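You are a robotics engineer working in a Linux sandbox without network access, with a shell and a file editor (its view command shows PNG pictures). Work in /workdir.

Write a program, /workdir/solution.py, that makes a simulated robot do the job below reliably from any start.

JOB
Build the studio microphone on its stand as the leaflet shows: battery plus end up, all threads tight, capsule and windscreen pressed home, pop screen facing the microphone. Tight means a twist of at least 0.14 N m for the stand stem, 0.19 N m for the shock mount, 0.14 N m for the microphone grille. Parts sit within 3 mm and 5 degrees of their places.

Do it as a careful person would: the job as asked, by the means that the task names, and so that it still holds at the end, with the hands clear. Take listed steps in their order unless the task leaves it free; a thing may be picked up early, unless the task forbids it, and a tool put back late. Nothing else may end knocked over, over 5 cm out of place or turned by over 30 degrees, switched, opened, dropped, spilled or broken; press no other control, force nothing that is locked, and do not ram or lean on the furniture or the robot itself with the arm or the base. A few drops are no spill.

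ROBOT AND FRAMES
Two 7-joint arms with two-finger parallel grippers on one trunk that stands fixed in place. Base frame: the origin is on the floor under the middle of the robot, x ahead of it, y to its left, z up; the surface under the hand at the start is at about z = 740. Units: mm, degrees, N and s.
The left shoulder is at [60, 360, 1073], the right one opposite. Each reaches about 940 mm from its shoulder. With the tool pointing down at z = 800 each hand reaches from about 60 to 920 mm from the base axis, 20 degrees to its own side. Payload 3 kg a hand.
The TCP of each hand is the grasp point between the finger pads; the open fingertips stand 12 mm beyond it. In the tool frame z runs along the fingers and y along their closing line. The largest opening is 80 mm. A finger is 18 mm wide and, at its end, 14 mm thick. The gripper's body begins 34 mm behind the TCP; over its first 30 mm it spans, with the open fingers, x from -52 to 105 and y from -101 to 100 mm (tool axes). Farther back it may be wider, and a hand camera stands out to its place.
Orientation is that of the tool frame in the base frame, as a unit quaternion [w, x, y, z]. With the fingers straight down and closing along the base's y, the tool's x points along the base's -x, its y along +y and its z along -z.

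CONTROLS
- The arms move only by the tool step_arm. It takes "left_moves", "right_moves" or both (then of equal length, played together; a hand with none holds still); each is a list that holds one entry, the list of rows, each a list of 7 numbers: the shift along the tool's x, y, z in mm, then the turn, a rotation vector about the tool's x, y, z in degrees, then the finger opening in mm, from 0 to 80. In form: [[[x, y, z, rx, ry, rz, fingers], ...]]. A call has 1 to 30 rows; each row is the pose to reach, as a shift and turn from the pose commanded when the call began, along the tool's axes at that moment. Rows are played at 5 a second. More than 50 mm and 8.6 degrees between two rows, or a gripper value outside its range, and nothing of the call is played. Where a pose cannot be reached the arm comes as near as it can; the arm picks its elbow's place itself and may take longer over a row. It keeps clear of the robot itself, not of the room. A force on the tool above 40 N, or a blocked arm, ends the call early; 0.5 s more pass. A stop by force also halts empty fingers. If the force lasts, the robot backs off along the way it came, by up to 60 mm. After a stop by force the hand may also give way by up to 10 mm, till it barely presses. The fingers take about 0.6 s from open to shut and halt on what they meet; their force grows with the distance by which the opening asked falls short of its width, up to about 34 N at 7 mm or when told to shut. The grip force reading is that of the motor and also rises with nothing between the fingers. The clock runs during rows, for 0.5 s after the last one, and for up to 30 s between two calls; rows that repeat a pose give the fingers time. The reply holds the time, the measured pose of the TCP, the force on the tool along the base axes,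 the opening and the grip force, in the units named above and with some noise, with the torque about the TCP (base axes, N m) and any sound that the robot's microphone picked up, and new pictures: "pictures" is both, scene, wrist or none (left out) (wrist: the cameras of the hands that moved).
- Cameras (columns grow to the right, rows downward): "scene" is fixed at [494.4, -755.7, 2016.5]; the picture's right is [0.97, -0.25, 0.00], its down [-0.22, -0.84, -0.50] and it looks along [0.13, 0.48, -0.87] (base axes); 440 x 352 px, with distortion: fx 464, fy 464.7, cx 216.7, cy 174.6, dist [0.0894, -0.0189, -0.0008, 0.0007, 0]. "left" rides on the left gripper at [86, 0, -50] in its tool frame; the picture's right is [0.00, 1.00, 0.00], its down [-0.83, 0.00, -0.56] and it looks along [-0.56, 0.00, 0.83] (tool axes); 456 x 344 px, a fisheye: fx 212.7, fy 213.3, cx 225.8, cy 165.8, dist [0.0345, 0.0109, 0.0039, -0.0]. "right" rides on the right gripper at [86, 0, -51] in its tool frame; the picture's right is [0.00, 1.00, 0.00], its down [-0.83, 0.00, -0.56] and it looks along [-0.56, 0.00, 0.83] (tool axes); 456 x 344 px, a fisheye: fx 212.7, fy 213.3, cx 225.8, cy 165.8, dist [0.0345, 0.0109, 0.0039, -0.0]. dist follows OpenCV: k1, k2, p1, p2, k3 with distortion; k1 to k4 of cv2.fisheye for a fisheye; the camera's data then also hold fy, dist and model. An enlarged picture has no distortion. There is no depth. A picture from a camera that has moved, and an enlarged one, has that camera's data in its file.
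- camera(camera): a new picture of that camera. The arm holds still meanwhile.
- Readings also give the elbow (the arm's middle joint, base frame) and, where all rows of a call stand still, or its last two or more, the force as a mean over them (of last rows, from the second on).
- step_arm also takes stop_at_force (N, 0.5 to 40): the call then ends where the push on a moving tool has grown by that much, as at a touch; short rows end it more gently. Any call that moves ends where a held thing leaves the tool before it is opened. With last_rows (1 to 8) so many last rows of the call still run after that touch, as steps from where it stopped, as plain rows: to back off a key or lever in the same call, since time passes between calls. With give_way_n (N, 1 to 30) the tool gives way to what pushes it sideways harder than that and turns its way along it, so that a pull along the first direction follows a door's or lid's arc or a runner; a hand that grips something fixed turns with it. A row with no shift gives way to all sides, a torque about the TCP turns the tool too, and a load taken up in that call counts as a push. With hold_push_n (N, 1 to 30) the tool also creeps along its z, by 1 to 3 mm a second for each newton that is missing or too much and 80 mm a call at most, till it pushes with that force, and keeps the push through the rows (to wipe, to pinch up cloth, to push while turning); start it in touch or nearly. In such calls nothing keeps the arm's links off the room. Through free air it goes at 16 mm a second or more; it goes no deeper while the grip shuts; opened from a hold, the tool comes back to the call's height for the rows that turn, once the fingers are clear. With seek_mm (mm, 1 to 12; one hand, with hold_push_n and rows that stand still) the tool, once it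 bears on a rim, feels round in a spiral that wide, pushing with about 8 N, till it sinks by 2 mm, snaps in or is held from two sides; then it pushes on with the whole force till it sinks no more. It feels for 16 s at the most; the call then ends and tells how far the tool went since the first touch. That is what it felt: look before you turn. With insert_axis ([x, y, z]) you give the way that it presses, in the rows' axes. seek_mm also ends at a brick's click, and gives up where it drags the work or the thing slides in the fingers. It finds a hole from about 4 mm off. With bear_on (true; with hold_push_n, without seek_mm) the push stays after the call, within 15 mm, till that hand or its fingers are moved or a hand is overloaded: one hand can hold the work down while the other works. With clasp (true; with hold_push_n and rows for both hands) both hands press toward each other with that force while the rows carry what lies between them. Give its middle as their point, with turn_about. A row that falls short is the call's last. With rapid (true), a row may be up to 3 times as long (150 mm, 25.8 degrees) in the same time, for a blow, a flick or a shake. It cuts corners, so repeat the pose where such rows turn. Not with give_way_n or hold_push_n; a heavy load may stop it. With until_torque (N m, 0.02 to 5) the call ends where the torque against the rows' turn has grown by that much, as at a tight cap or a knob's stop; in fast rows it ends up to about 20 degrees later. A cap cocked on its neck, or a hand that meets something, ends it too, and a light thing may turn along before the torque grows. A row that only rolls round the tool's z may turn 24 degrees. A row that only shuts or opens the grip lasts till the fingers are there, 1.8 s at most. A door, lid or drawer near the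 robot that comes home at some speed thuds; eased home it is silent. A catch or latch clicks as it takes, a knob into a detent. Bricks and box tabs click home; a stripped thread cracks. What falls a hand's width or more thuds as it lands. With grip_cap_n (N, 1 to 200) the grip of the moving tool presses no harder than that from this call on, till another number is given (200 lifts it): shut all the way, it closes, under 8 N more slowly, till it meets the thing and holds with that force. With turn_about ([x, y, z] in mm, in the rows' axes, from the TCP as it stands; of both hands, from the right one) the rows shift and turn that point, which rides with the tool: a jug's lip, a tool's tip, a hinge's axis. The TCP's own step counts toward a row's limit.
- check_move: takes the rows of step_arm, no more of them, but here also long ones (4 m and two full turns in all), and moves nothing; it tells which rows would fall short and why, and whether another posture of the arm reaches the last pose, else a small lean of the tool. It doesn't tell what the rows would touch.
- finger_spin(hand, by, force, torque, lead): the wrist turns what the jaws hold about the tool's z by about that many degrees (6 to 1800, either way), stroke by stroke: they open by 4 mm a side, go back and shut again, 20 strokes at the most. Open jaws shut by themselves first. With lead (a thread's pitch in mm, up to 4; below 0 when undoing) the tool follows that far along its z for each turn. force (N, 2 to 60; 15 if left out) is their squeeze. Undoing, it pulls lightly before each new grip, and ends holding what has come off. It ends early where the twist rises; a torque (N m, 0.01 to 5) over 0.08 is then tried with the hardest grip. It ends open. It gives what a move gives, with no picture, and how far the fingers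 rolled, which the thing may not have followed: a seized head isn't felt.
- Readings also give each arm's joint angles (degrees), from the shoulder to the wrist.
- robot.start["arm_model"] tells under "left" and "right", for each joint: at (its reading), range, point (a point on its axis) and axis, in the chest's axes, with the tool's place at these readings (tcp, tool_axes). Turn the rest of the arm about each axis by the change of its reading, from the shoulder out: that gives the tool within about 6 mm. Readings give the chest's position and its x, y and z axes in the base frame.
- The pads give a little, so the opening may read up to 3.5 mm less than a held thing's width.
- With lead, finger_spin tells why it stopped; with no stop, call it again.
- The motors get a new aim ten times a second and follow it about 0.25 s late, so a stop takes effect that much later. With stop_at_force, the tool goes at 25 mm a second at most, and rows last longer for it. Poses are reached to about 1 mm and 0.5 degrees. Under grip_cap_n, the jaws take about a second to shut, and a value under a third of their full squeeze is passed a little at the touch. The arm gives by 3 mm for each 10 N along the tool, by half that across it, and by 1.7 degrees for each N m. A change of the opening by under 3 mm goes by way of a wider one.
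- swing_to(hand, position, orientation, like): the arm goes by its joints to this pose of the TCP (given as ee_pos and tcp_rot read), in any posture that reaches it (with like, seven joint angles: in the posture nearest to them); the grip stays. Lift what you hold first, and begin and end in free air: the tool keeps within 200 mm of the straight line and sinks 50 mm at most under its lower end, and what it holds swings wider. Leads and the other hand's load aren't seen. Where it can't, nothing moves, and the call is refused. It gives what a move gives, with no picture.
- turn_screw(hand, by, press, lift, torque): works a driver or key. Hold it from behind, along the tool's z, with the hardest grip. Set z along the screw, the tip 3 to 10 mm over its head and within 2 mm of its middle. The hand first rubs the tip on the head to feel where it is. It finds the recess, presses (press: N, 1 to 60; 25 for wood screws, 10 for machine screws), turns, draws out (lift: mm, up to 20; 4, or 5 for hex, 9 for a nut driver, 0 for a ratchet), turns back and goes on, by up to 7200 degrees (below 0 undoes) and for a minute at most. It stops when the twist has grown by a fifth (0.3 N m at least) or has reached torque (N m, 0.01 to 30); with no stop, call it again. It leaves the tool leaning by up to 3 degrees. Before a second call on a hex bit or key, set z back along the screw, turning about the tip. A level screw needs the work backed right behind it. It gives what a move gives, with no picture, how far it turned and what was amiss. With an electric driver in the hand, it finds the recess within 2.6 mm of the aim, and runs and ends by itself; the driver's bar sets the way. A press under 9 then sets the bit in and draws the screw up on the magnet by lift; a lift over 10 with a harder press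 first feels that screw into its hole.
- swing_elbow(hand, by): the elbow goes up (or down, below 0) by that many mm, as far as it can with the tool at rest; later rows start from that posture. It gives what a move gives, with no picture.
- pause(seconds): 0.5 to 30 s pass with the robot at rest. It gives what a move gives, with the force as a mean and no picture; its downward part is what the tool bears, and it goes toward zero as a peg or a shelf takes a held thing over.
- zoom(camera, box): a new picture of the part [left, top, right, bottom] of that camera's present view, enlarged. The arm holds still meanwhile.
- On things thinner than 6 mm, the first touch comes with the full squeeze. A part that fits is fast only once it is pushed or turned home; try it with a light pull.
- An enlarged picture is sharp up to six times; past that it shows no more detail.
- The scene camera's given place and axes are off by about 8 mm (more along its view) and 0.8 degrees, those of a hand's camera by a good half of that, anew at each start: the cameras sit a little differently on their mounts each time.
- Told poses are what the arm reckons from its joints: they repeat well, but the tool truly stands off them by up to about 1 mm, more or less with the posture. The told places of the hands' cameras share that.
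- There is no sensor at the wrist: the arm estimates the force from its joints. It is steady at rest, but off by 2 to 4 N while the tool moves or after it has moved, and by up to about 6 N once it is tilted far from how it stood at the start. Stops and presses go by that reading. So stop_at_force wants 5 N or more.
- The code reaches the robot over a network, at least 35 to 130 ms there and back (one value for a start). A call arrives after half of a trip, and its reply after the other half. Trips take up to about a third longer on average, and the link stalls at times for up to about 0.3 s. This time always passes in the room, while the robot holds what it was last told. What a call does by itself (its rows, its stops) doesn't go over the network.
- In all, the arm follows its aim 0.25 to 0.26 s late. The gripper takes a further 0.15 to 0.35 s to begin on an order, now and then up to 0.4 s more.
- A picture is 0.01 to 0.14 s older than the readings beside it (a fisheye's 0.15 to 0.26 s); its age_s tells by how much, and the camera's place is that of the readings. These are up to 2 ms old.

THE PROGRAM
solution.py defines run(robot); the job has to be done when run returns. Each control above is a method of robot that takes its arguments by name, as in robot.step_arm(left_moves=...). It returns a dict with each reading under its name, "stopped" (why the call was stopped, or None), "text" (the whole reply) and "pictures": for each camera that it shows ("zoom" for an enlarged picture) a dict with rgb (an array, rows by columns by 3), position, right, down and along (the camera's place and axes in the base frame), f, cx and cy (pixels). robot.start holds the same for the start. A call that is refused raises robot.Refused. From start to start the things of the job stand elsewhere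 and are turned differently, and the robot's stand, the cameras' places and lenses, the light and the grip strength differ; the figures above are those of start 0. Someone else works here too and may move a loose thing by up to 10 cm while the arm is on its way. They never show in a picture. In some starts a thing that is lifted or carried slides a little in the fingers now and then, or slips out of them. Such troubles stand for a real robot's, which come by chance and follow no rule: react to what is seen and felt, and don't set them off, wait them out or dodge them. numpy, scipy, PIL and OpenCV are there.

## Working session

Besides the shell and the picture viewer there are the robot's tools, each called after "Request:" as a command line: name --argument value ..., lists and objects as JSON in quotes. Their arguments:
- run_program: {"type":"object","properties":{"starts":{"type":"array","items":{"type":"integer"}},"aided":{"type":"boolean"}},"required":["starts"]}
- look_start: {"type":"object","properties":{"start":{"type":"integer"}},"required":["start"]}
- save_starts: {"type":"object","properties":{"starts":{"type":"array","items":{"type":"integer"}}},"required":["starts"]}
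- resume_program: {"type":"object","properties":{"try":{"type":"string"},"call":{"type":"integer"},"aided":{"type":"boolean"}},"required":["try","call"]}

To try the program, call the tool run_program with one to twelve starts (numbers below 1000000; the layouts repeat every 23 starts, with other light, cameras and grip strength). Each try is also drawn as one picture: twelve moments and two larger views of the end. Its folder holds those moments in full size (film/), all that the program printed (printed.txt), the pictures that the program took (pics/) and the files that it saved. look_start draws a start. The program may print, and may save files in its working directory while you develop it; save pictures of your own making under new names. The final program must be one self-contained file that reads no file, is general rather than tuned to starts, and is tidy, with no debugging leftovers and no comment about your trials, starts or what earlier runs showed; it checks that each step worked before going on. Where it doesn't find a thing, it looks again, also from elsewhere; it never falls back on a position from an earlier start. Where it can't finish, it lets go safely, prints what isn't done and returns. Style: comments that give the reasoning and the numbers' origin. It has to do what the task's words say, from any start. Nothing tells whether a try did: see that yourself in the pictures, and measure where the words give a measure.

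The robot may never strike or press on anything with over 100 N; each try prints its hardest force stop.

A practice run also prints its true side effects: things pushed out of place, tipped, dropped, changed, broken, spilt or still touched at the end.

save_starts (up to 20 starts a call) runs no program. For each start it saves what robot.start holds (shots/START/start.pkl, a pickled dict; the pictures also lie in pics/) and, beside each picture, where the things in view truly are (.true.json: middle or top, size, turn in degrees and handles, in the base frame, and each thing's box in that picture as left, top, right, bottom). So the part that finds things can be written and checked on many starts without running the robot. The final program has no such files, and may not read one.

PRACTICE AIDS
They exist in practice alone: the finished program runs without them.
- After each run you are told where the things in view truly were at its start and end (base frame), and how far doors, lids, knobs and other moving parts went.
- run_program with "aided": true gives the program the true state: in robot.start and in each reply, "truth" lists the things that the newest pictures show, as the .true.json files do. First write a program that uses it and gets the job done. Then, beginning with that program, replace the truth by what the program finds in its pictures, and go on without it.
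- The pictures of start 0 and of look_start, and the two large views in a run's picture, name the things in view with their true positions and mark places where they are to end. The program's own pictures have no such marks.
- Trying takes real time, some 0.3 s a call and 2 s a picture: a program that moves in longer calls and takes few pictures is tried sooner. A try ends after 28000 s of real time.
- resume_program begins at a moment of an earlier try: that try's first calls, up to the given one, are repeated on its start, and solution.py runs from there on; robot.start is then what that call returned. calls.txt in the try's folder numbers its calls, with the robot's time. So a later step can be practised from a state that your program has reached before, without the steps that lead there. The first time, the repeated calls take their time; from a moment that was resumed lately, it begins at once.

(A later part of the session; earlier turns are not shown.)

View /workdir/tmp/m.jpg

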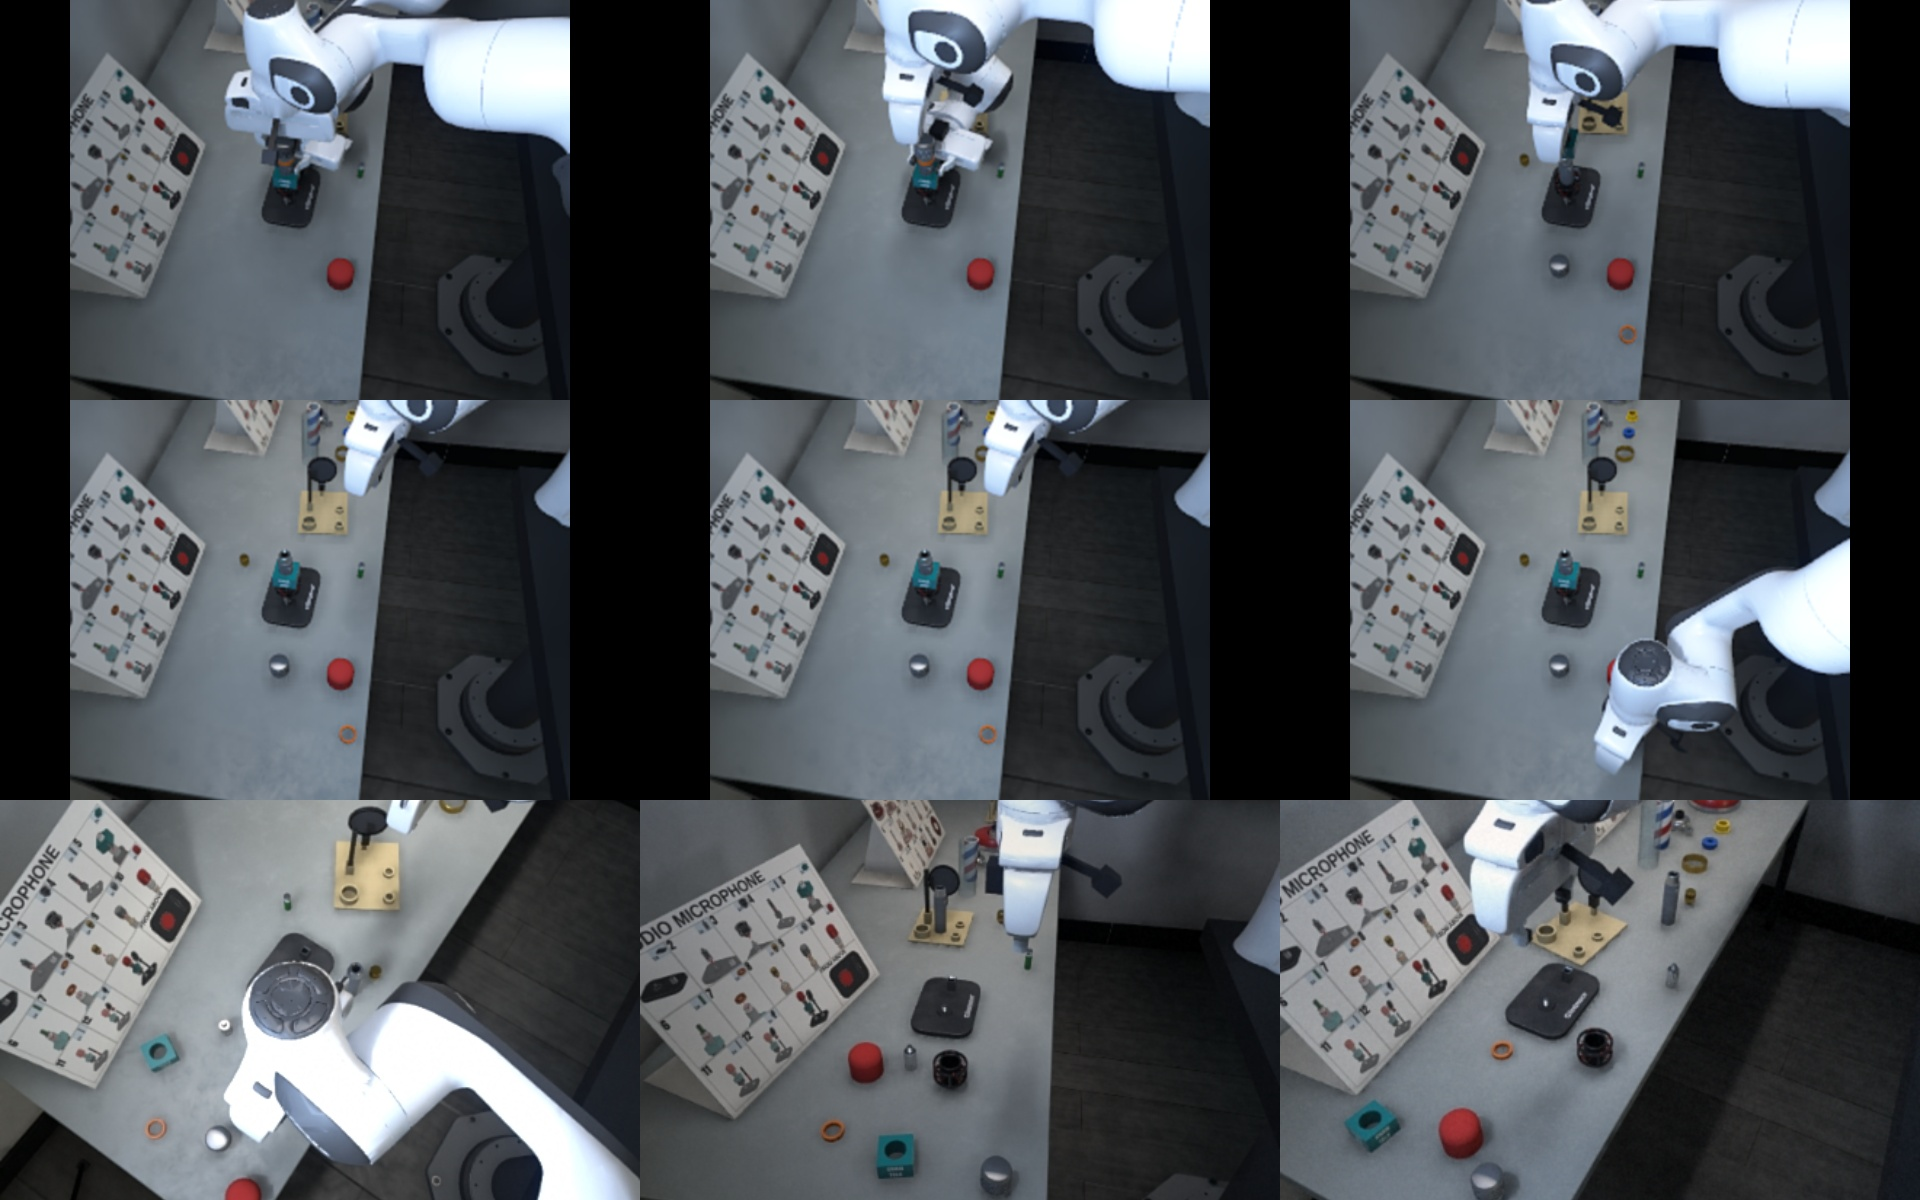

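```bash
cd /workdir; ls; cat b.sh; wc -l src/*.py dev/*.py; cat src/a_core.py
```

```text
b.sh
dev
main.py
old
pics
runs
shots
solution.py
src
start0
tmp
#!/bin/bash
cd /workdir; cat src/*.py > main.py
if [ -n "$1" ]; then cat main.py dev/common.py dev/$1.py > solution.py; else cp main.py solution.py; fi
python3 -c "import ast;ast.parse(open('solution.py').read())"
   365 src/a_core.py
   306 src/b_vision.py
   162 src/c_hand.py
   268 src/d_plan.py
   142 dev/common.py
    71 dev/dims.py
    20 dev/dims2.py
    29 dev/dims3.py
    10 dev/dims4.py
    17 dev/e1.py
     6 dev/e10.py
    28 dev/e11.py
    12 dev/e12.py
    21 dev/e13.py
    25 dev/e14.py
    23 dev/e15.py
    19 dev/e16.py
    22 dev/e17.py
    16 dev/e2.py
    13 dev/e3.py
    15 dev/e4.py
     8 dev/e5.py
    12 dev/e6.py
    14 dev/e7.py
    13 dev/e8.py
    20 dev/e9.py
    54 dev/exp.py
    41 dev/lib0.py
    44 dev/lib1.py
    16 dev/mont.py
    24 dev/off.py
    30 dev/plan_off.py
    80 dev/vis1.py
  1946 total
"""Builds the studio microphone on its stand, in the leaflet's order.

Every part is known by its shape. It is found, and later measured, by laying the edges of that
shape over enlarged pictures from the hands' cameras. One hand carries a part to its place while
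the other one watches from the side. Units: mm, degrees, N, N m.
"""
import functools
import itertools
from collections import namedtuple

import cv2
import numpy as np
from scipy.spatial.transform import Rotation

TABLE = 740.0                       # height of the table top, from the task
UP = np.array([0.0, 0.0, 1.0])


class Setback(Exception):
    """Something did not go as planned: look again, then try again."""


def rot(vector):
    """Rotation matrix of a rotation vector in degrees."""
    return cv2.Rodrigues(np.radians(np.asarray(vector, float)))[0]


def rotvec(matrix):
    return Rotation.from_matrix(matrix).as_rotvec(degrees=True)


def length(v):
    return np.linalg.norm(v, axis=-1)


def unit(v):
    return v / np.maximum(length(v)[..., None], 1e-9)


def bearing(v):
    return np.degrees(np.arctan2(v[1], v[0]))


def wrap(angle, period=360.0):
    return (angle + period / 2) % period - period / 2


def level(yaw):
    """The level unit vector with this bearing."""
    return np.array([np.cos(np.radians(yaw)), np.sin(np.radians(yaw)), 0.0])


def grid(*lines):
    """All combinations of the values, one per row."""
    return np.stack(np.meshgrid(*lines), -1).reshape(-1, len(lines)).astype(float)


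def thin(points, most):
    return points[::len(points) // most + 1]


# ---------------------------------------------------------------- shapes

class Lathe:
    """A turned shape, given by its outline as (radius, height) corners.

    Each corner is a circle that shows as an edge, except those listed in `smooth`.
    """
    rim_only = False

    def __init__(self, outline, at=(0, 0, 0), axes=np.eye(3), smooth=()):
        self.outline = np.array(outline, float)
        self.at, self.axes, self.smooth = np.array(at, float), axes, smooth

    def edges(self, eye):
        """Points and tangents of the circles, and of the flanks as seen from the eye."""
        eye = (eye - self.at) @ self.axes
        facing = np.arctan2(eye[1], eye[0])
        points, tangents = [], []
        for i, (r, z) in enumerate(self.outline):
            if r > 0 and i not in self.smooth:
                a = facing + np.linspace(0, 2 * np.pi, int(16 + 2.5 * r), endpoint=False)
                points.append(np.c_[r * np.cos(a), r * np.sin(a), z + 0 * a])
                tangents.append(np.c_[-np.sin(a), np.cos(a), 0 * a])
        for (r0, z0), (r1, z1) in zip(self.outline[:-1], self.outline[1:]):
            if z1 - z0 < 1.5:
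                continue
            # The line of sight grazes a cone where cos(angle) = radius at eye level / range.
            graze = (r0 + (r1 - r0) / (z1 - z0) * (eye[2] - z0)) / (length(eye[:2]) + 1e-6)
            if abs(graze) < 1:
                n = int((z1 - z0) / 1.5)
                for a in facing + np.arccos(graze) * np.array([-1, 1]):
                    out = np.array([np.cos(a), np.sin(a), 0])
                    foot, run = out * r0 + z0 * UP, out * (r1 - r0) + (z1 - z0) * UP
                    points.append(foot + run * (np.arange(n)[:, None] + 0.5) / n)
                    tangents.append(np.tile(unit(run), (n, 1)))
        return np.vstack(points) @ self.axes.T + self.at, np.vstack(tangents) @ self.axes.T

    def distance(self, points):
        """Distance to the surface, below zero inside."""
        q = (points - self.at) @ self.axes
        r, z = np.hypot(q[..., 0], q[..., 1]), q[..., 2]
        nearest, inside = np.full(r.shape, 1e3), np.zeros(r.shape, bool)
        for (r0, z0), (r1, z1) in zip(self.outline, np.roll(self.outline, -1, 0)):
            dr, dz = r1 - r0, z1 - z0
            if r0 == r1 == 0 or dr == dz == 0:
                continue
            t = np.clip(((r - r0) * dr + (z - z0) * dz) / (dr * dr + dz * dz), 0, 1)
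            nearest = np.minimum(nearest, np.hypot(r - r0 - t * dr, z - z0 - t * dz))
            if dz:
                inside ^= ((z0 > z) != (z1 > z)) & (r < r0 + (z - z0) * dr / dz)
        return np.where(inside, -nearest, nearest)

    def skin(self):
        """Points about 4 mm apart all over the surface."""
        rings = []
        for p, q in zip(self.outline, np.roll(self.outline, -1, 0)):
            for r, z in np.linspace(p, q, int(length(q - p) / 4) + 1, endpoint=False):
                a = np.linspace(0, 2 * np.pi, int(1.6 * r) + 1, endpoint=False)
                rings.append(np.c_[r * np.cos(a), r * np.sin(a), z + 0 * a])
        return np.vstack(rings) @ self.axes.T + self.at


class Block:
    """A box between two corners. With `corner`, its upright edges are rounded that much,
    and only its rim against the table is looked for."""

    def __init__(self, low, high, corner=0.0):
        low, high = np.minimum(low, high), np.maximum(low, high)
        self.at, self.half = (low + high) / 2, (high - low) / 2
        self.corner, self.rim_only = corner, corner > 0

    def edges(self, eye):
        points, tangents = [], []
        for i in range(2 if self.corner else 3):
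            j, k = (i + 1) % 3, (i + 2) % 3
            n = int(min(1.4 * self.half[i], 40))
            for u, v in itertools.product({-self.half[j], self.half[j]},
                                          {-self.half[k], self.half[k]}):
                line = np.zeros((n, 3))
                line[:, i] = np.linspace(-0.9, 0.9, n) * (self.half[i] - self.corner)
                line[:, j], line[:, k] = u, v
                points.append(line)
                tangents.append(np.tile(np.eye(3)[i], (n, 1)))
        return np.vstack(points) + self.at, np.vstack(tangents)

    def distance(self, points):
        q = np.abs(points - self.at) - self.half
        x, y, z = q[..., 0] + self.corner, q[..., 1] + self.corner, q[..., 2]
        flat = (np.hypot(np.maximum(x, 0), np.maximum(y, 0))
                + np.minimum(np.maximum(x, y), 0) - self.corner)
        return np.where((flat > 0) & (z > 0), np.hypot(flat, z), np.maximum(flat, z))

    def skin(self, spacing=6):
        points = grid(*(np.linspace(-h, h, int(2 * h / spacing) + 2) for h in self.half)) + self.at
        return points[np.abs(self.distance(points)) < 2]


def square(half, z0, z1, x=0.0, y=0.0):
    return Block((x - half, y - half, z0), (x + half, y + half, z1))


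class Thing:
    """Shapes that move as one. `pos` is the middle of its foot, `axes` its orientation.

    It looks the same when turned by `period` about its axis (0: by any angle). `tint` is its
    colour against the table's, as logarithms of brightness, red over blue, green over both.
    """
    SIGHT_STEPS = np.array([0.6, 1, 1.6, 2.5, 4, 6, 9, 12, 16, 20, 25, 30, 36, 43, 50, 60, 75])

    def __init__(self, name, shapes, period=0, tint=None):
        self.name, self.shapes, self.period, self.tint = name, shapes, period, tint
        self.pos, self.axes = None, np.eye(3)
        self.own_skin = np.vstack([shape.skin() for shape in shapes])
        self.height = self.own_skin[:, 2].max()
        self.radius = length(self.own_skin[:, :2]).max()
        self.size = length(self.own_skin - self.height / 2 * UP).max()

    def put(self, pos, axes=None):
        self.pos = np.array(pos, float)
        self.axes = self.axes if axes is None else axes

    def point(self, height):
        return self.pos + height * self.axes[:, 2]

    @property
    def middle(self):
        return self.point(self.height / 2)

    @property
    def yaw(self):
        return bearing(self.axes[:, 1]) - 90

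    @property
    def lean(self):
        return np.degrees(np.arccos(np.clip(self.axes[2, 2], -1, 1)))

    def skin(self):
        return self.own_skin @ self.axes.T + self.pos

    def own_distance(self, points):
        return np.min([shape.distance(points) for shape in self.shapes], axis=0)

    def distance(self, points):
        return self.own_distance((points - self.pos) @ self.axes)

    def hides(self, points, eye):
        """Which of the points this thing hides from the eye, or comes within 0.7 mm of hiding."""
        way = unit(eye - points)
        along = ((self.middle - points) * way).sum(1)
        near = length(points + along[:, None] * way - self.middle) < self.size + 1
        hidden = np.zeros(len(points), bool)
        if near.any():
            steps = along[near, None] + np.arange(-self.size, self.size, 3.0)
            steps = np.clip(steps, 2.5, length(eye - points[near])[:, None] - 40)
            samples = points[near, None] + way[near, None] * steps[..., None]
            hidden[near] = (self.distance(samples) < 0.7).any(1)
        return hidden

    def edges(self, eye):
        """The edges that face the eye: points, tangents, and whether they are part of the
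        silhouette, which shows even where the thing itself is all black."""
        eye = (eye - self.pos) @ self.axes
        found = []
        for shape in self.shapes:
            points, tangents = shape.edges(eye)
            sight = unit(eye - points)[:, None] * self.SIGHT_STEPS[:, None]
            clear = (self.own_distance(points[:, None] + sight) > -0.03).all(1)
            points, tangents, behind = points[clear], tangents[clear], (points[:, None] - sight)[clear]
            rim = (self.own_distance(behind) > -0.03).all(1)
            found.append(np.c_[points, tangents, rim][rim | (not shape.rim_only)])
        found = np.vstack(found)
        return found[:, :3] @ self.axes.T + self.pos, found[:, 3:6] @ self.axes.T, found[:, 6]

    def rest(self, lean):
        """How it rests on the table with its axis about `lean` from upright (0, 90 or 180):
        its pos from the spot under its middle, and its axes."""
        # Lying, it settles at the slope that brings its mass lowest.
        ways = [rot([0, angle, 0]) for angle in ([lean] if lean != 90 else range(75, 106))]
        axes = min(ways, key=lambda a: (self.own_skin @ a[2]).mean() - (self.own_skin @ a[2]).min())
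        return np.array([-axes[0, 2] * self.height / 2, 0, -(self.own_skin @ axes[2]).min()]), axes


# ---------------------------------------------------------------- the kit
# All sizes were measured by fitting these shapes to close pictures from several sides.

STUD, SOCKET = (0, 25), (0, -50)            # on the base, whose lettering faces its -x
HOLDER, PEG = (6, 37.6), (63.5, 7.5)        # on the parts stand, for the post and the pop screen

# Where the pads may take a part: its width there, the stretch of its axis with that width, TCP
# heights to try, the closing line's angle from the part's y, and how far the TCP stays back.
Grip = namedtuple("Grip", "width band heights phase back", defaults=(0, 0))
# Pitch; TCP height over the part's foot while turning; squeeze for running on and for tightening.
Thread = namedtuple("Thread", "pitch height squeeze")


class Part(Thing):
    """A part and its place: on `mate`, over the point `at` of the base.

    Heights of its foot over the base's: `mouth` where it first meets its mate, `rest` where it
    stops when pushed on, `seat` where it ends. It may be let go up to `slide` above its rest
    where the fingers can't follow it further. `squeeze` is the grip that it takes.
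    """

    def __init__(self, name, shapes, tint, mate, mouth, seat, grips, period=0, at=STUD,
                 rest=None, slide=0, squeeze=34, thread=None):
        super().__init__(name, shapes, period, tint)
        self.mate, self.at, self.mouth, self.seat = mate, at, mouth, seat
        self.stop = seat if rest is None else rest
        self.grips, self.slide, self.squeeze, self.thread = grips, slide, squeeze, thread


def make_kit():
    """The base, the parts stand, and the parts in the leaflet's order."""
    base = Thing("base", period=360, tint=(-0.8, 0, 0), shapes=[
        Block((-59.7, -84.6, 0), (59.7, 84.6, 14.8), corner=32),
        Lathe([(0, 16), (16, 16), (14, 20), (4.9, 20), (4.9, 30), (4, 31.8), (0, 31.8)],
              at=(*STUD, 0), smooth=(4,)),
        square(8.4, 16, 40, *SOCKET), square(6.5, 40, 40, *SOCKET)])
    stand = Thing("parts stand", period=360, tint=(-0.1, 0.3, 0.04), shapes=[
        Block((-79.5, -67, 0.5), (79.5, 67, 8.3), corner=1),
        Lathe([(15.5, 9), (19, 9), (19, 29.5), (15.5, 29.5)], at=(-56, 38, 0)),
        Lathe([(7.7, 9), (11.2, 9), (11.2, 23), (7.7, 23)], at=(-57, -44, 0)),
        Lathe([(7.7, 9), (11.2, 9), (11.2, 17), (7.7, 17)], at=(3.5, -43, 0)),
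        square(8.6, 9, 33, *HOLDER), square(5, 9, 49, *PEG)])
    stem = Part(
        "stem", [Lathe([(0, 0), (11, 0), (11, 14), (11, 38.6), (9.8, 39.7), (4.9, 39.7),
                        (4.9, 48.5), (4, 49), (4, 50.6), (0, 50.6)], smooth=(3, 6, 7))],
        tint=(-0.3, 0, 0), mate=base, mouth=31.8, rest=25, seat=20,
        grips=[Grip(22, (0, 38), (30,))], thread=Thread(1.5, 30, (28, 39)))
    mount = Part(
        "shock mount",
        [Lathe([(0, 0), (12, 0), (12, 12), (19, 12), (19, 49.8), (16.7, 49.8), (15.4, 48.4),
                (15.4, 17), (0, 17)], smooth=(2, 3, 7)),
         Lathe([(24.9, 16), (28.9, 16), (28.9, 20.4), (24.9, 20.4)]),
         Lathe([(24.9, 42), (28.9, 42), (28.9, 46.5), (24.9, 46.5)])],
        tint=(-1.4, 0, -0.03), mate=stem, mouth=70.6, rest=64.7, seat=59.7,
        grips=[Grip(57.8, (39, 49), (44,))], thread=Thread(1.5, 46, (11, 15)))
    body = Part(
        "body", [Lathe([(0, 0), (14.9, 0.5), (14.9, 96.9), (11.9, 96.9), (11.9, 114), (11.2, 115),
                        (8.5, 115), (7.5, 113.8), (7.5, 55), (0, 55)], smooth=(8,))],
        tint=(-0.7, 0, 0), mate=mount, mouth=109.5, seat=77.3,
        grips=[Grip(29.8, (0, 96), (88, 70))])
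    cube = Part(
        "name cube", [square(25, 0, 30), Lathe([(15.6, 30)])], period=90,
        tint=(-0.5, -0.6, 0.27), mate=body, mouth=192.3, seat=109.5, slide=26,
        grips=[Grip(50, (0, 30), (30, 22, 15))])
    # The cap with the nub, the plus end, is the top; the wrapper's white band starts at 36.
    battery = Part(
        "battery", [Lathe([(0, 0), (7.1, 0.5), (7.1, 36.2), (7.1, 48.9), (2.4, 48.9), (2.4, 50.3),
                           (0, 50.3)], smooth=(4,))],
        tint=(-0.6, 0, 0.17), mate=body, mouth=192.3, seat=133, slide=32,
        grips=[Grip(14.2, (0, 49), (49, 44))])
    ring = Part(
        "ring", [Lathe([(12.4, 0), (16.95, 0.4), (16.95, 8.5), (16.4, 9), (13.4, 9), (12.4, 8)],
                       smooth=(2,))],
        tint=(-0.4, 0.75, -0.04), mate=body, mouth=192.3, seat=174.7, squeeze=12,
        grips=[Grip(33.9, (0, 9), (13.5, 16))])
    capsule = Part(
        "capsule", [Lathe([(0, 0), (7.1, 0), (7.1, 8), (11.6, 8), (11.6, 28), (10, 32), (0, 32)],
                          smooth=(2, 4))],
        tint=(-0.55, 0.65, 0.17), mate=body, mouth=192.3, seat=184.4,
        grips=[Grip(23.2, (8, 28), (24,))])
    grille = Part(
        "grille", [Lathe([(0, 0), (16.6, 0), (16.6, 10), (21.05, 14.5), (21.05, 42), (17.9, 48.3),
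                          (10, 49.6), (0, 50)], smooth=(2, 6))],
        tint=(-0.5, 0, 0), mate=body, mouth=216.4, rest=188, seat=184.6,
        grips=[Grip(42.1, (15, 42), (40, 34))], thread=Thread(1.0, 42, (15, 21)))
    windscreen = Part(
        "windscreen", [Lathe([(0, 0), (28.4, 0.5), (28.4, 37.3), (26.6, 45), (20, 50.5),
                              (10, 53.5), (0, 54)], smooth=(3, 4, 5))],
        tint=(-0.7, 1.0, -0.48), mate=grille, mouth=234.6, seat=198.3, squeeze=15,
        grips=[Grip(56.8, (0, 38), (38, 32))])
    post = Part(
        "post", [square(4.95, 0, 139.5)], period=90,
        tint=(-0.9, 0.08, 0), mate=base, at=SOCKET, mouth=40, seat=16,
        grips=[Grip(9.9, (40, 139), (120, 95))])
    # The disc's normal is the screen's x. It is taken by the rim, or by the sleeve if it lies flat.
    screen = Part(
        "pop screen",
        [square(8.35, 0, 26.5),
         Lathe([(0, -1), (34.8, -1), (34.8, -3.8), (39.7, -3.8), (39.7, 3.8), (34.8, 3.8),
                (34.8, 1), (0, 1)], at=(0, 0, 65.5), axes=rot([0, 90, 0]), smooth=(1, 6))],
        period=180, tint=(-1.0, 0, 0), mate=post, at=SOCKET, mouth=155.5, seat=138,
        grips=[Grip(7.6, None, (65.5,), phase=90, back=35), Grip(16.7, (0, 26), (9,))])
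    return base, stand, [stem, mount, body, cube, battery, ring, capsule, grille, windscreen,
                         post, screen]


@functools.cache
def gripper_shapes(opening):
    """The hand in its tool frame, fingers last: sizes from the task, and from pictures of it."""
    shapes = [Block((-22, -104, -110), (22, 104, -34)),     # body
              Block((-46, -46, -210), (46, 46, -95)),       # wrist
              Block((-33, -90, -150), (33, 90, -75)),       # flange and handle
              Block((-53, -18, -80), (-22, 18, -43)),       # block at the back
              Block((68, -15, -80), (106, 15, -36)),        # camera
              Block((22, -8, -98), (75, 8, -60))]           # its stalk
    for side in (-1, 1):
        inner = side * opening / 2
        shapes += [Block((-9, inner, -7), (9, inner + side * 14.5, 12)),
                   Block((-10.5, inner + side * 8, -34), (10.5, inner + side * 26, -7))]
    return shapes
```

```bash
cd /workdir; cat src/b_vision.py
```

```text
# ---------------------------------------------------------------- measuring in pictures

def sample(image, pixels, how=cv2.INTER_LINEAR):
    """The image's values at an array of pixels; zero outside."""
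    flat = pixels.reshape(-1, 2).astype(np.float32)
    rows = np.resize(flat, (len(flat) // 1024 + 1, 1024, 2))
    values = cv2.remap(image, rows, None, how).reshape(rows.size // 2, -1)
    return values[:len(flat)].reshape(*pixels.shape[:-1], image.shape[2])


class View:
    """An enlarged picture of a hand's camera, with that camera's corrected place."""

    def __init__(self, picture, hand, grippers):
        self.hand, self.grippers, self.rgb = hand, grippers, picture["rgb"]
        self.f, self.centre = picture["f"], np.array([picture["cx"], picture["cy"]])
        self.told_eye = np.array(picture["position"], float)
        self.told_axes = np.array([picture[k] for k in ("right", "down", "along")]).T
        self.shift = np.zeros(3)        # by how much this arm's reckoning is off here
        self.image = cv2.GaussianBlur(self.rgb.astype(np.float32), (0, 0), 0.8)
        self.tints = cv2.transform(np.log(self.image + 8),
                                   np.array([[1 / 3] * 3, [1, 0, -1], [-0.5, 1, -0.5]]))
        self.fields = {}

    @property
    def eye(self):
        return self.told_eye + self.told_axes @ self.hand.mount[:3] + self.shift

    @property
    def axes(self):
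        return self.told_axes @ rot(self.hand.mount[3:])

    def pixels(self, points):
        q = (points - self.eye) @ self.axes
        return q[..., :2] / np.maximum(q[..., 2:], 1.0) * self.f + self.centre

    def inside(self, pixels):
        return ((pixels > 4) & (pixels < np.array(self.rgb.shape[1::-1]) - 5)).all(-1)

    def shows(self, points):
        return self.inside(self.pixels(points))

    def scale(self, point):
        """Pixels per mm at this point."""
        return self.f / max((point - self.eye) @ self.axes[:, 2], 1.0)

    def tint_match(self, points, tint):
        """How well the mean colour over each set of points fits the tint: 0 to 1.

        Brightness counts little, since it changes with shadow and shine."""
        miss = sample(self.tints, self.pixels(points)).mean(-2) - self.hand.table_tint - tint
        allowed = [0.45, 0.16, 0.09] + np.array([0, 0.25, 0.15]) * length(tint[1:])
        return np.exp(-0.5 * ((miss / allowed) ** 2).sum(-1))

    def edge_strength(self, pixels, across, blur):
        """How well the picture has edges at these pixels that lie square to `across`: -1 to 1.

        Gradients count by their doubled angle, so it doesn't matter which side is darker,
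        and they saturate at a few grey levels, so a faint outline counts like a strong one.
        """
        blur = max(0.5, round(2 * blur) / 2)
        if blur not in self.fields:
            gx, gy = (cv2.Sobel(self.image, -1, *d) / 8 for d in ((1, 0), (0, 1)))
            power = (gx * gx + gy * gy).sum(2)
            field = np.dstack([(gx * gx - gy * gy).sum(2), 2 * (gx * gy).sum(2)])
            field /= (power + 6 + 3 * np.median(power))[..., None]
            self.fields[blur] = cv2.GaussianBlur(field, (0, 0), blur)
        field = sample(self.fields[blur], pixels)
        nx, ny = across[..., 0], across[..., 1]
        return field[..., 0] * (nx * nx - ny * ny) + field[..., 1] * 2 * nx * ny

    def normals(self, points, tangents):
        pixels = self.pixels(points)
        along = unit(self.pixels(points + 0.1 * tangents) - pixels)
        return pixels, along[..., ::-1] * [-1, 1]

    def nearest_edges(self, pixels, across, reach):
        """For each pixel: how far along `across` the best edge lies, and its worth, 0 to 1."""
        steps = np.arange(-reach - 1, reach + 1.1, 0.5)
        line = pixels[:, None] + across[:, None] * steps[:, None]
        aside = 1.5 * across[:, None, ::-1] * [-1, 1]
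        profile = sum(sample(self.image, line + k * aside, cv2.INTER_CUBIC) for k in (-1, 0, 1)) / 3
        slope, steps = length(profile[:, 2:] - profile[:, :-2]), steps[2:-2]
        left, middle, right = slope[:, :-2], slope[:, 1:-1], slope[:, 2:]
        merit = middle * np.exp(-(steps / reach) ** 2) * ((middle > left) & (middle >= right))
        best = np.arange(len(pixels)), merit.argmax(1)
        left, middle, right = left[best], middle[best], right[best]
        bend = np.minimum(left + right - 2 * middle, -1e-6)
        offset = steps[best[1]] + 0.25 * np.clip((left - right) / bend, -1, 1)
        return offset, np.where(merit[best] > 0, middle ** 2 / (middle ** 2 + 40), 0)

    def visible_edges(self, things, others):
        """The things' edges that are in the picture and behind nothing else: points, tangents,
        and how surely they show."""
        found = []
        for thing in things:
            points, tangents, rim = thing.edges(self.eye)
            keep = self.shows(points)
            for other in [*others, *self.grippers]:
                if other is not thing and other.pos is not None and keep.any():
                    keep[keep] = ~other.hides(points[keep], self.eye)
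            found.append(np.c_[points, tangents, 0.3 + 0.7 * rim][keep])
        found = np.vstack(found)
        return found[:, :3], found[:, 3:6], found[:, 6]


class Slack:
    """How far things that move as one may be from where they are thought to be: standard
    deviations of a shift along, and a turn about, three axes through a pivot."""

    def __init__(self, things, shift, turn=(0, 0, 0), axes=np.eye(3), pivot=None):
        self.things, self.axes = things, axes
        self.sigma = np.maximum(np.array([*shift, *turn], float), 1e-3)
        self.pivot = things[0].pos.copy() if pivot is None else pivot
        self.poses = [(thing.pos.copy(), thing.axes.copy()) for thing in things]
        self.change = np.zeros(6)

    def motion(self, changes):
        """The rigid motions of these changes, as turns and offsets."""
        turns = Rotation.from_rotvec(changes[..., 3:] @ self.axes.T, degrees=True).as_matrix()
        return turns, self.pivot + changes[..., :3] @ self.axes.T - turns @ self.pivot

    def apply(self, change):
        self.change = change
        turn, offset = self.motion(change)
        for thing, (pos, axes) in zip(self.things, self.poses):
            thing.put(turn @ pos + offset, turn @ axes)

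    def undo(self):
        self.apply(np.zeros(6))


def sweep(views, slack, others):
    """Tries a grid of poses over 2.5 deviations, then finer ones round the best, and moves the
    things to where most of their edges lie on edges of the pictures."""
    slack.undo()
    edges = [view.visible_edges(slack.things, others) for view in views]
    # A turn counts by how far it moves the farthest point.
    local = (np.vstack([thing.skin() for thing in slack.things]) - slack.pivot) @ slack.axes
    lever = [np.radians(np.hypot(local[:, i - 1], local[:, i - 2]).max()) for i in range(3)]
    mm_per_unit = np.array([1, 1, 1, *lever])
    span, step = 2.5 * slack.sigma * mm_per_unit, 0.4
    while True:
        while np.prod(2 * (span // step) + 1) > 4000:
            step *= 1.1
        lines = [np.arange(-(s // step), s // step + 1) * step for s in span]
        changes = slack.change + grid(*lines) / mm_per_unit
        turns, offsets = slack.motion(changes)
        turns, score = turns.swapaxes(1, 2), np.full(len(changes), 1e-3)
        for view, (points, tangents, sure) in zip(views, edges):
            if len(points):
                pixels, across = view.normals(thin(points, 150) @ turns + offsets[:, None],
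                                              thin(tangents, 150) @ turns)
                blur = 0.5 * step * view.scale(points.mean(0))
                score += view.edge_strength(pixels, across, blur) @ thin(sure, 150)
        slack.apply(changes[np.argmax(score * np.exp(-0.02 * ((changes / slack.sigma) ** 2).sum(1)))])
        if step < 0.6:
            return
        span, step = np.minimum(span, 1.1 * step), step / 2.5


def settle(views, slacks, others, view_slack=None, calibrate=None, reaches=(1.2, 0.7, 0.4, 0.3)):
    """Least-squares fit of things' edges to the pictures' edges, searched ever more narrowly
    (`reaches`, in mm). `view_slack` lets each view shift, since the arms' reckoning is off by
    up to 1 mm; `calibrate` is a hand whose camera's mounting is fitted as well.

    Returns, for each slack, its support: the share of visible edges that the pictures bear out.
    """
    view_slack = view_slack or [0.0] * len(views)
    # The task gives the mounting's error as some 4 mm and 0.5 degrees.
    sigma = np.concatenate([s.sigma for s in slacks] + [[max(v, 1e-3)] * 3 for v in view_slack]
                           + [[4, 4, 4, 0.5, 0.5, 0.5]])
    origin = np.concatenate([np.zeros(6 * len(slacks)), *(v.shift for v in views), np.zeros(6)])
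    first_view = 6 * len(slacks)
    for reach in reaches:
        rows, misses, worths, shares = [], [], [], []
        for (i, slack), (j, view) in itertools.product(enumerate(slacks), enumerate(views)):
            points, tangents, sure = view.visible_edges(slack.things, others)
            if not len(points):
                continue
            pixels, across = view.normals(points, tangents)
            scale = view.scale(points.mean(0))
            miss, worth = view.nearest_edges(pixels, across, max(2.0, round(reach * scale)))
            # How each miss changes as its point moves, and so with each unknown.
            g = np.stack([((view.pixels(points + 0.01 * e) - pixels) * across).sum(1) / 0.01
                          for e in np.eye(3)], 1)
            row = np.zeros((len(points), len(sigma)))
            pivot = slack.pivot + slack.axes @ slack.change[:3]
            row[:, 6 * i:6 * i + 6] = np.c_[g @ slack.axes,
                                            np.radians(np.cross(points - pivot, g)) @ slack.axes]
            row[:, first_view + 3 * j:first_view + 3 * j + 3] = -g
            if view.hand is calibrate:
                row[:, -6:] = -np.c_[g @ view.axes,
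                                     np.radians(np.cross(points - view.eye, g)) @ view.axes]
            # Misses are counted in units of their expected size: half a pixel of blur, and
            # 0.1 mm for the facets that the round parts really have.
            noise = np.hypot(0.5, 0.1 * scale)
            rows.append(row / noise)
            misses.append(miss / noise)
            worths.append(worth)
            shares.append(np.outer(sure, np.arange(len(slacks)) == i))
        if not rows:
            return np.zeros(len(slacks))
        rows, misses, worths, shares = map(np.concatenate, (rows, misses, worths, shares))
        state = np.concatenate([s.change for s in slacks] + [v.shift for v in views]
                               + [calibrate.mount if calibrate else np.zeros(6)])
        step = np.zeros(len(sigma))
        for width in np.geomspace(max(1.5, 5 * reach), 1.5, 5):
            # Neighbouring points err alike, so eight of them count as one.
            weight = worths / (1 + ((misses - rows @ step) / width) ** 2) ** 2 / 8
            step = np.linalg.solve(rows.T @ (rows * weight[:, None]) + np.diag(sigma ** -2.0),
                                   rows.T @ (weight * misses) - (state - origin) / sigma ** 2)
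        state += step
        for i, slack in enumerate(slacks):
            slack.apply(state[6 * i:6 * i + 6])
        for j, view in enumerate(views):
            view.shift = state[first_view + 3 * j:first_view + 3 * j + 3]
        if calibrate:
            calibrate.mount = state[-6:]
    borne_out = np.minimum(1, 2 * worths) * (np.abs(misses - rows @ step) < 2)
    return borne_out @ shares / np.maximum(shares.sum(0), 15)


def register(view, things, others, doubt=3.0):
    """Shifts a view so that it agrees with where the things are known to be."""
    slack = Slack(things, (doubt, doubt, doubt / 2))
    sweep([view], slack, others)
    view.shift = view.shift - slack.change[:3]
    slack.undo()


def resting_slack(thing, shift, turn):
    """The slack of a thing at rest. One that lies may be propped up on something."""
    if 20 < thing.lean < 160:
        return Slack([thing], (shift, shift, 1.5), (0, 3, turn), rot(thing.yaw * UP), thing.middle)
    return Slack([thing], (shift, shift, 0.4), (0, 0, turn if thing.period else 0))


def confirm(views, thing, others, shift=2.0, turn=2.0):
    """Fits a resting thing near where it is thought to be, in the three views that have it
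    nearest their middle. Returns the support, lessened where the colour is wrong."""
    views = sorted((view for view in views if view.shows(thing.middle)),
                   key=lambda view: length(view.pixels(thing.middle) - view.centre))[:3]
    if not views:
        return 0.0
    slack = resting_slack(thing, shift, turn)
    sweep(views[:1], slack, others)
    for view in views[1:]:
        register(view, [thing], others, 1.5)
    support, = settle(views, [slack], others, [0.0] + [1.0] * (len(views) - 1))
    colour = max(view.tint_match(thin(thing.skin(), 60), thing.tint) for view in views)
    for view in views:
        view.shift = np.zeros(3)
    return support * min(1.0, 0.5 + colour)


def search(views, thing, others, spots, lean):
    """Tries the thing on all spots and in all directions, resting at this lean: first by its
    colour, then by its outline. Returns the likeliest pose as (support, pos, axes)."""
    offset, tipped = thing.rest(lean)
    turn = 7.5 if thing.size > 60 else 12
    seen = [view.shows(spots + (offset + tipped[:, 2] * thing.height / 2) * UP) for view in views]

    # The outline hardly changes within a tile of 90 mm, or within some 10 degrees of view.
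    @functools.cache
    def outline(direction):
        thing.put(np.zeros(3), np.eye(3))
        return [thin(a, 90) for a in thing.edges(400 * unit(np.array(direction) + 1e-3))[:2]]

    tiles, found = (spots[:, :2] // 90) @ [1000, 1], []
    for yaw in np.arange(0, 360 if lean == 90 else thing.period or 1, turn):
        axes, feet = rot(yaw * UP) @ tipped, spots + rot(yaw * UP) @ offset
        colour = np.zeros((len(views), len(spots)))
        for view, shown, match in zip(views, seen, colour):
            match[shown] = view.tint_match(feet[shown, None] + thin(thing.own_skin, 24) @ axes.T,
                                           thing.tint)
        likely = colour.max(0) > 0.4
        for tile in np.unique(tiles[likely]):
            these = likely & (tiles == tile)
            middle, score = feet[these].mean(0), np.zeros((len(views) + 1, these.sum()))
            for i in np.flatnonzero(colour[:, these].max(1) > 0.2):
                view = views[i]
                direction = tuple(np.round(6 * unit((view.eye - middle) @ axes)))
                points, tangents = (a @ axes.T for a in outline(direction))
                strength = view.edge_strength(view.pixels(points + feet[these, None]),
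                                              view.normals(points + middle, tangents)[1],
                                              max(1.5, thing.size / 30) * view.scale(middle))
                score[i] = strength.mean(1) * colour[i, these] ** 0.3
            score = np.sort(score, 0)[-2:].sum(0)
            found.append((score.max(), feet[these][score.argmax()], axes))
    found.sort(key=lambda f: -f[0])
    fits = [(0.0, None, np.eye(3))]
    for score, pos, axes in found[:8]:
        if score < 0.6 * found[0][0] and max(fit[0] for fit in fits) > 0.6:
            break
        thing.put(pos, axes)
        support = confirm(views, thing, others, max(2.0, thing.size / 25), turn / 3)
        # Two things can't be in the same place.
        core = thin(thing.skin(), 200)
        if all((other.distance(core) < -2.5).mean() < 0.05 for other in others
               if other is not thing and other.pos is not None):
            fits.append((support, thing.pos, thing.axes))
    thing.pos, search.fits = None, fits
    return max(fits, key=lambda f: f[0])
```

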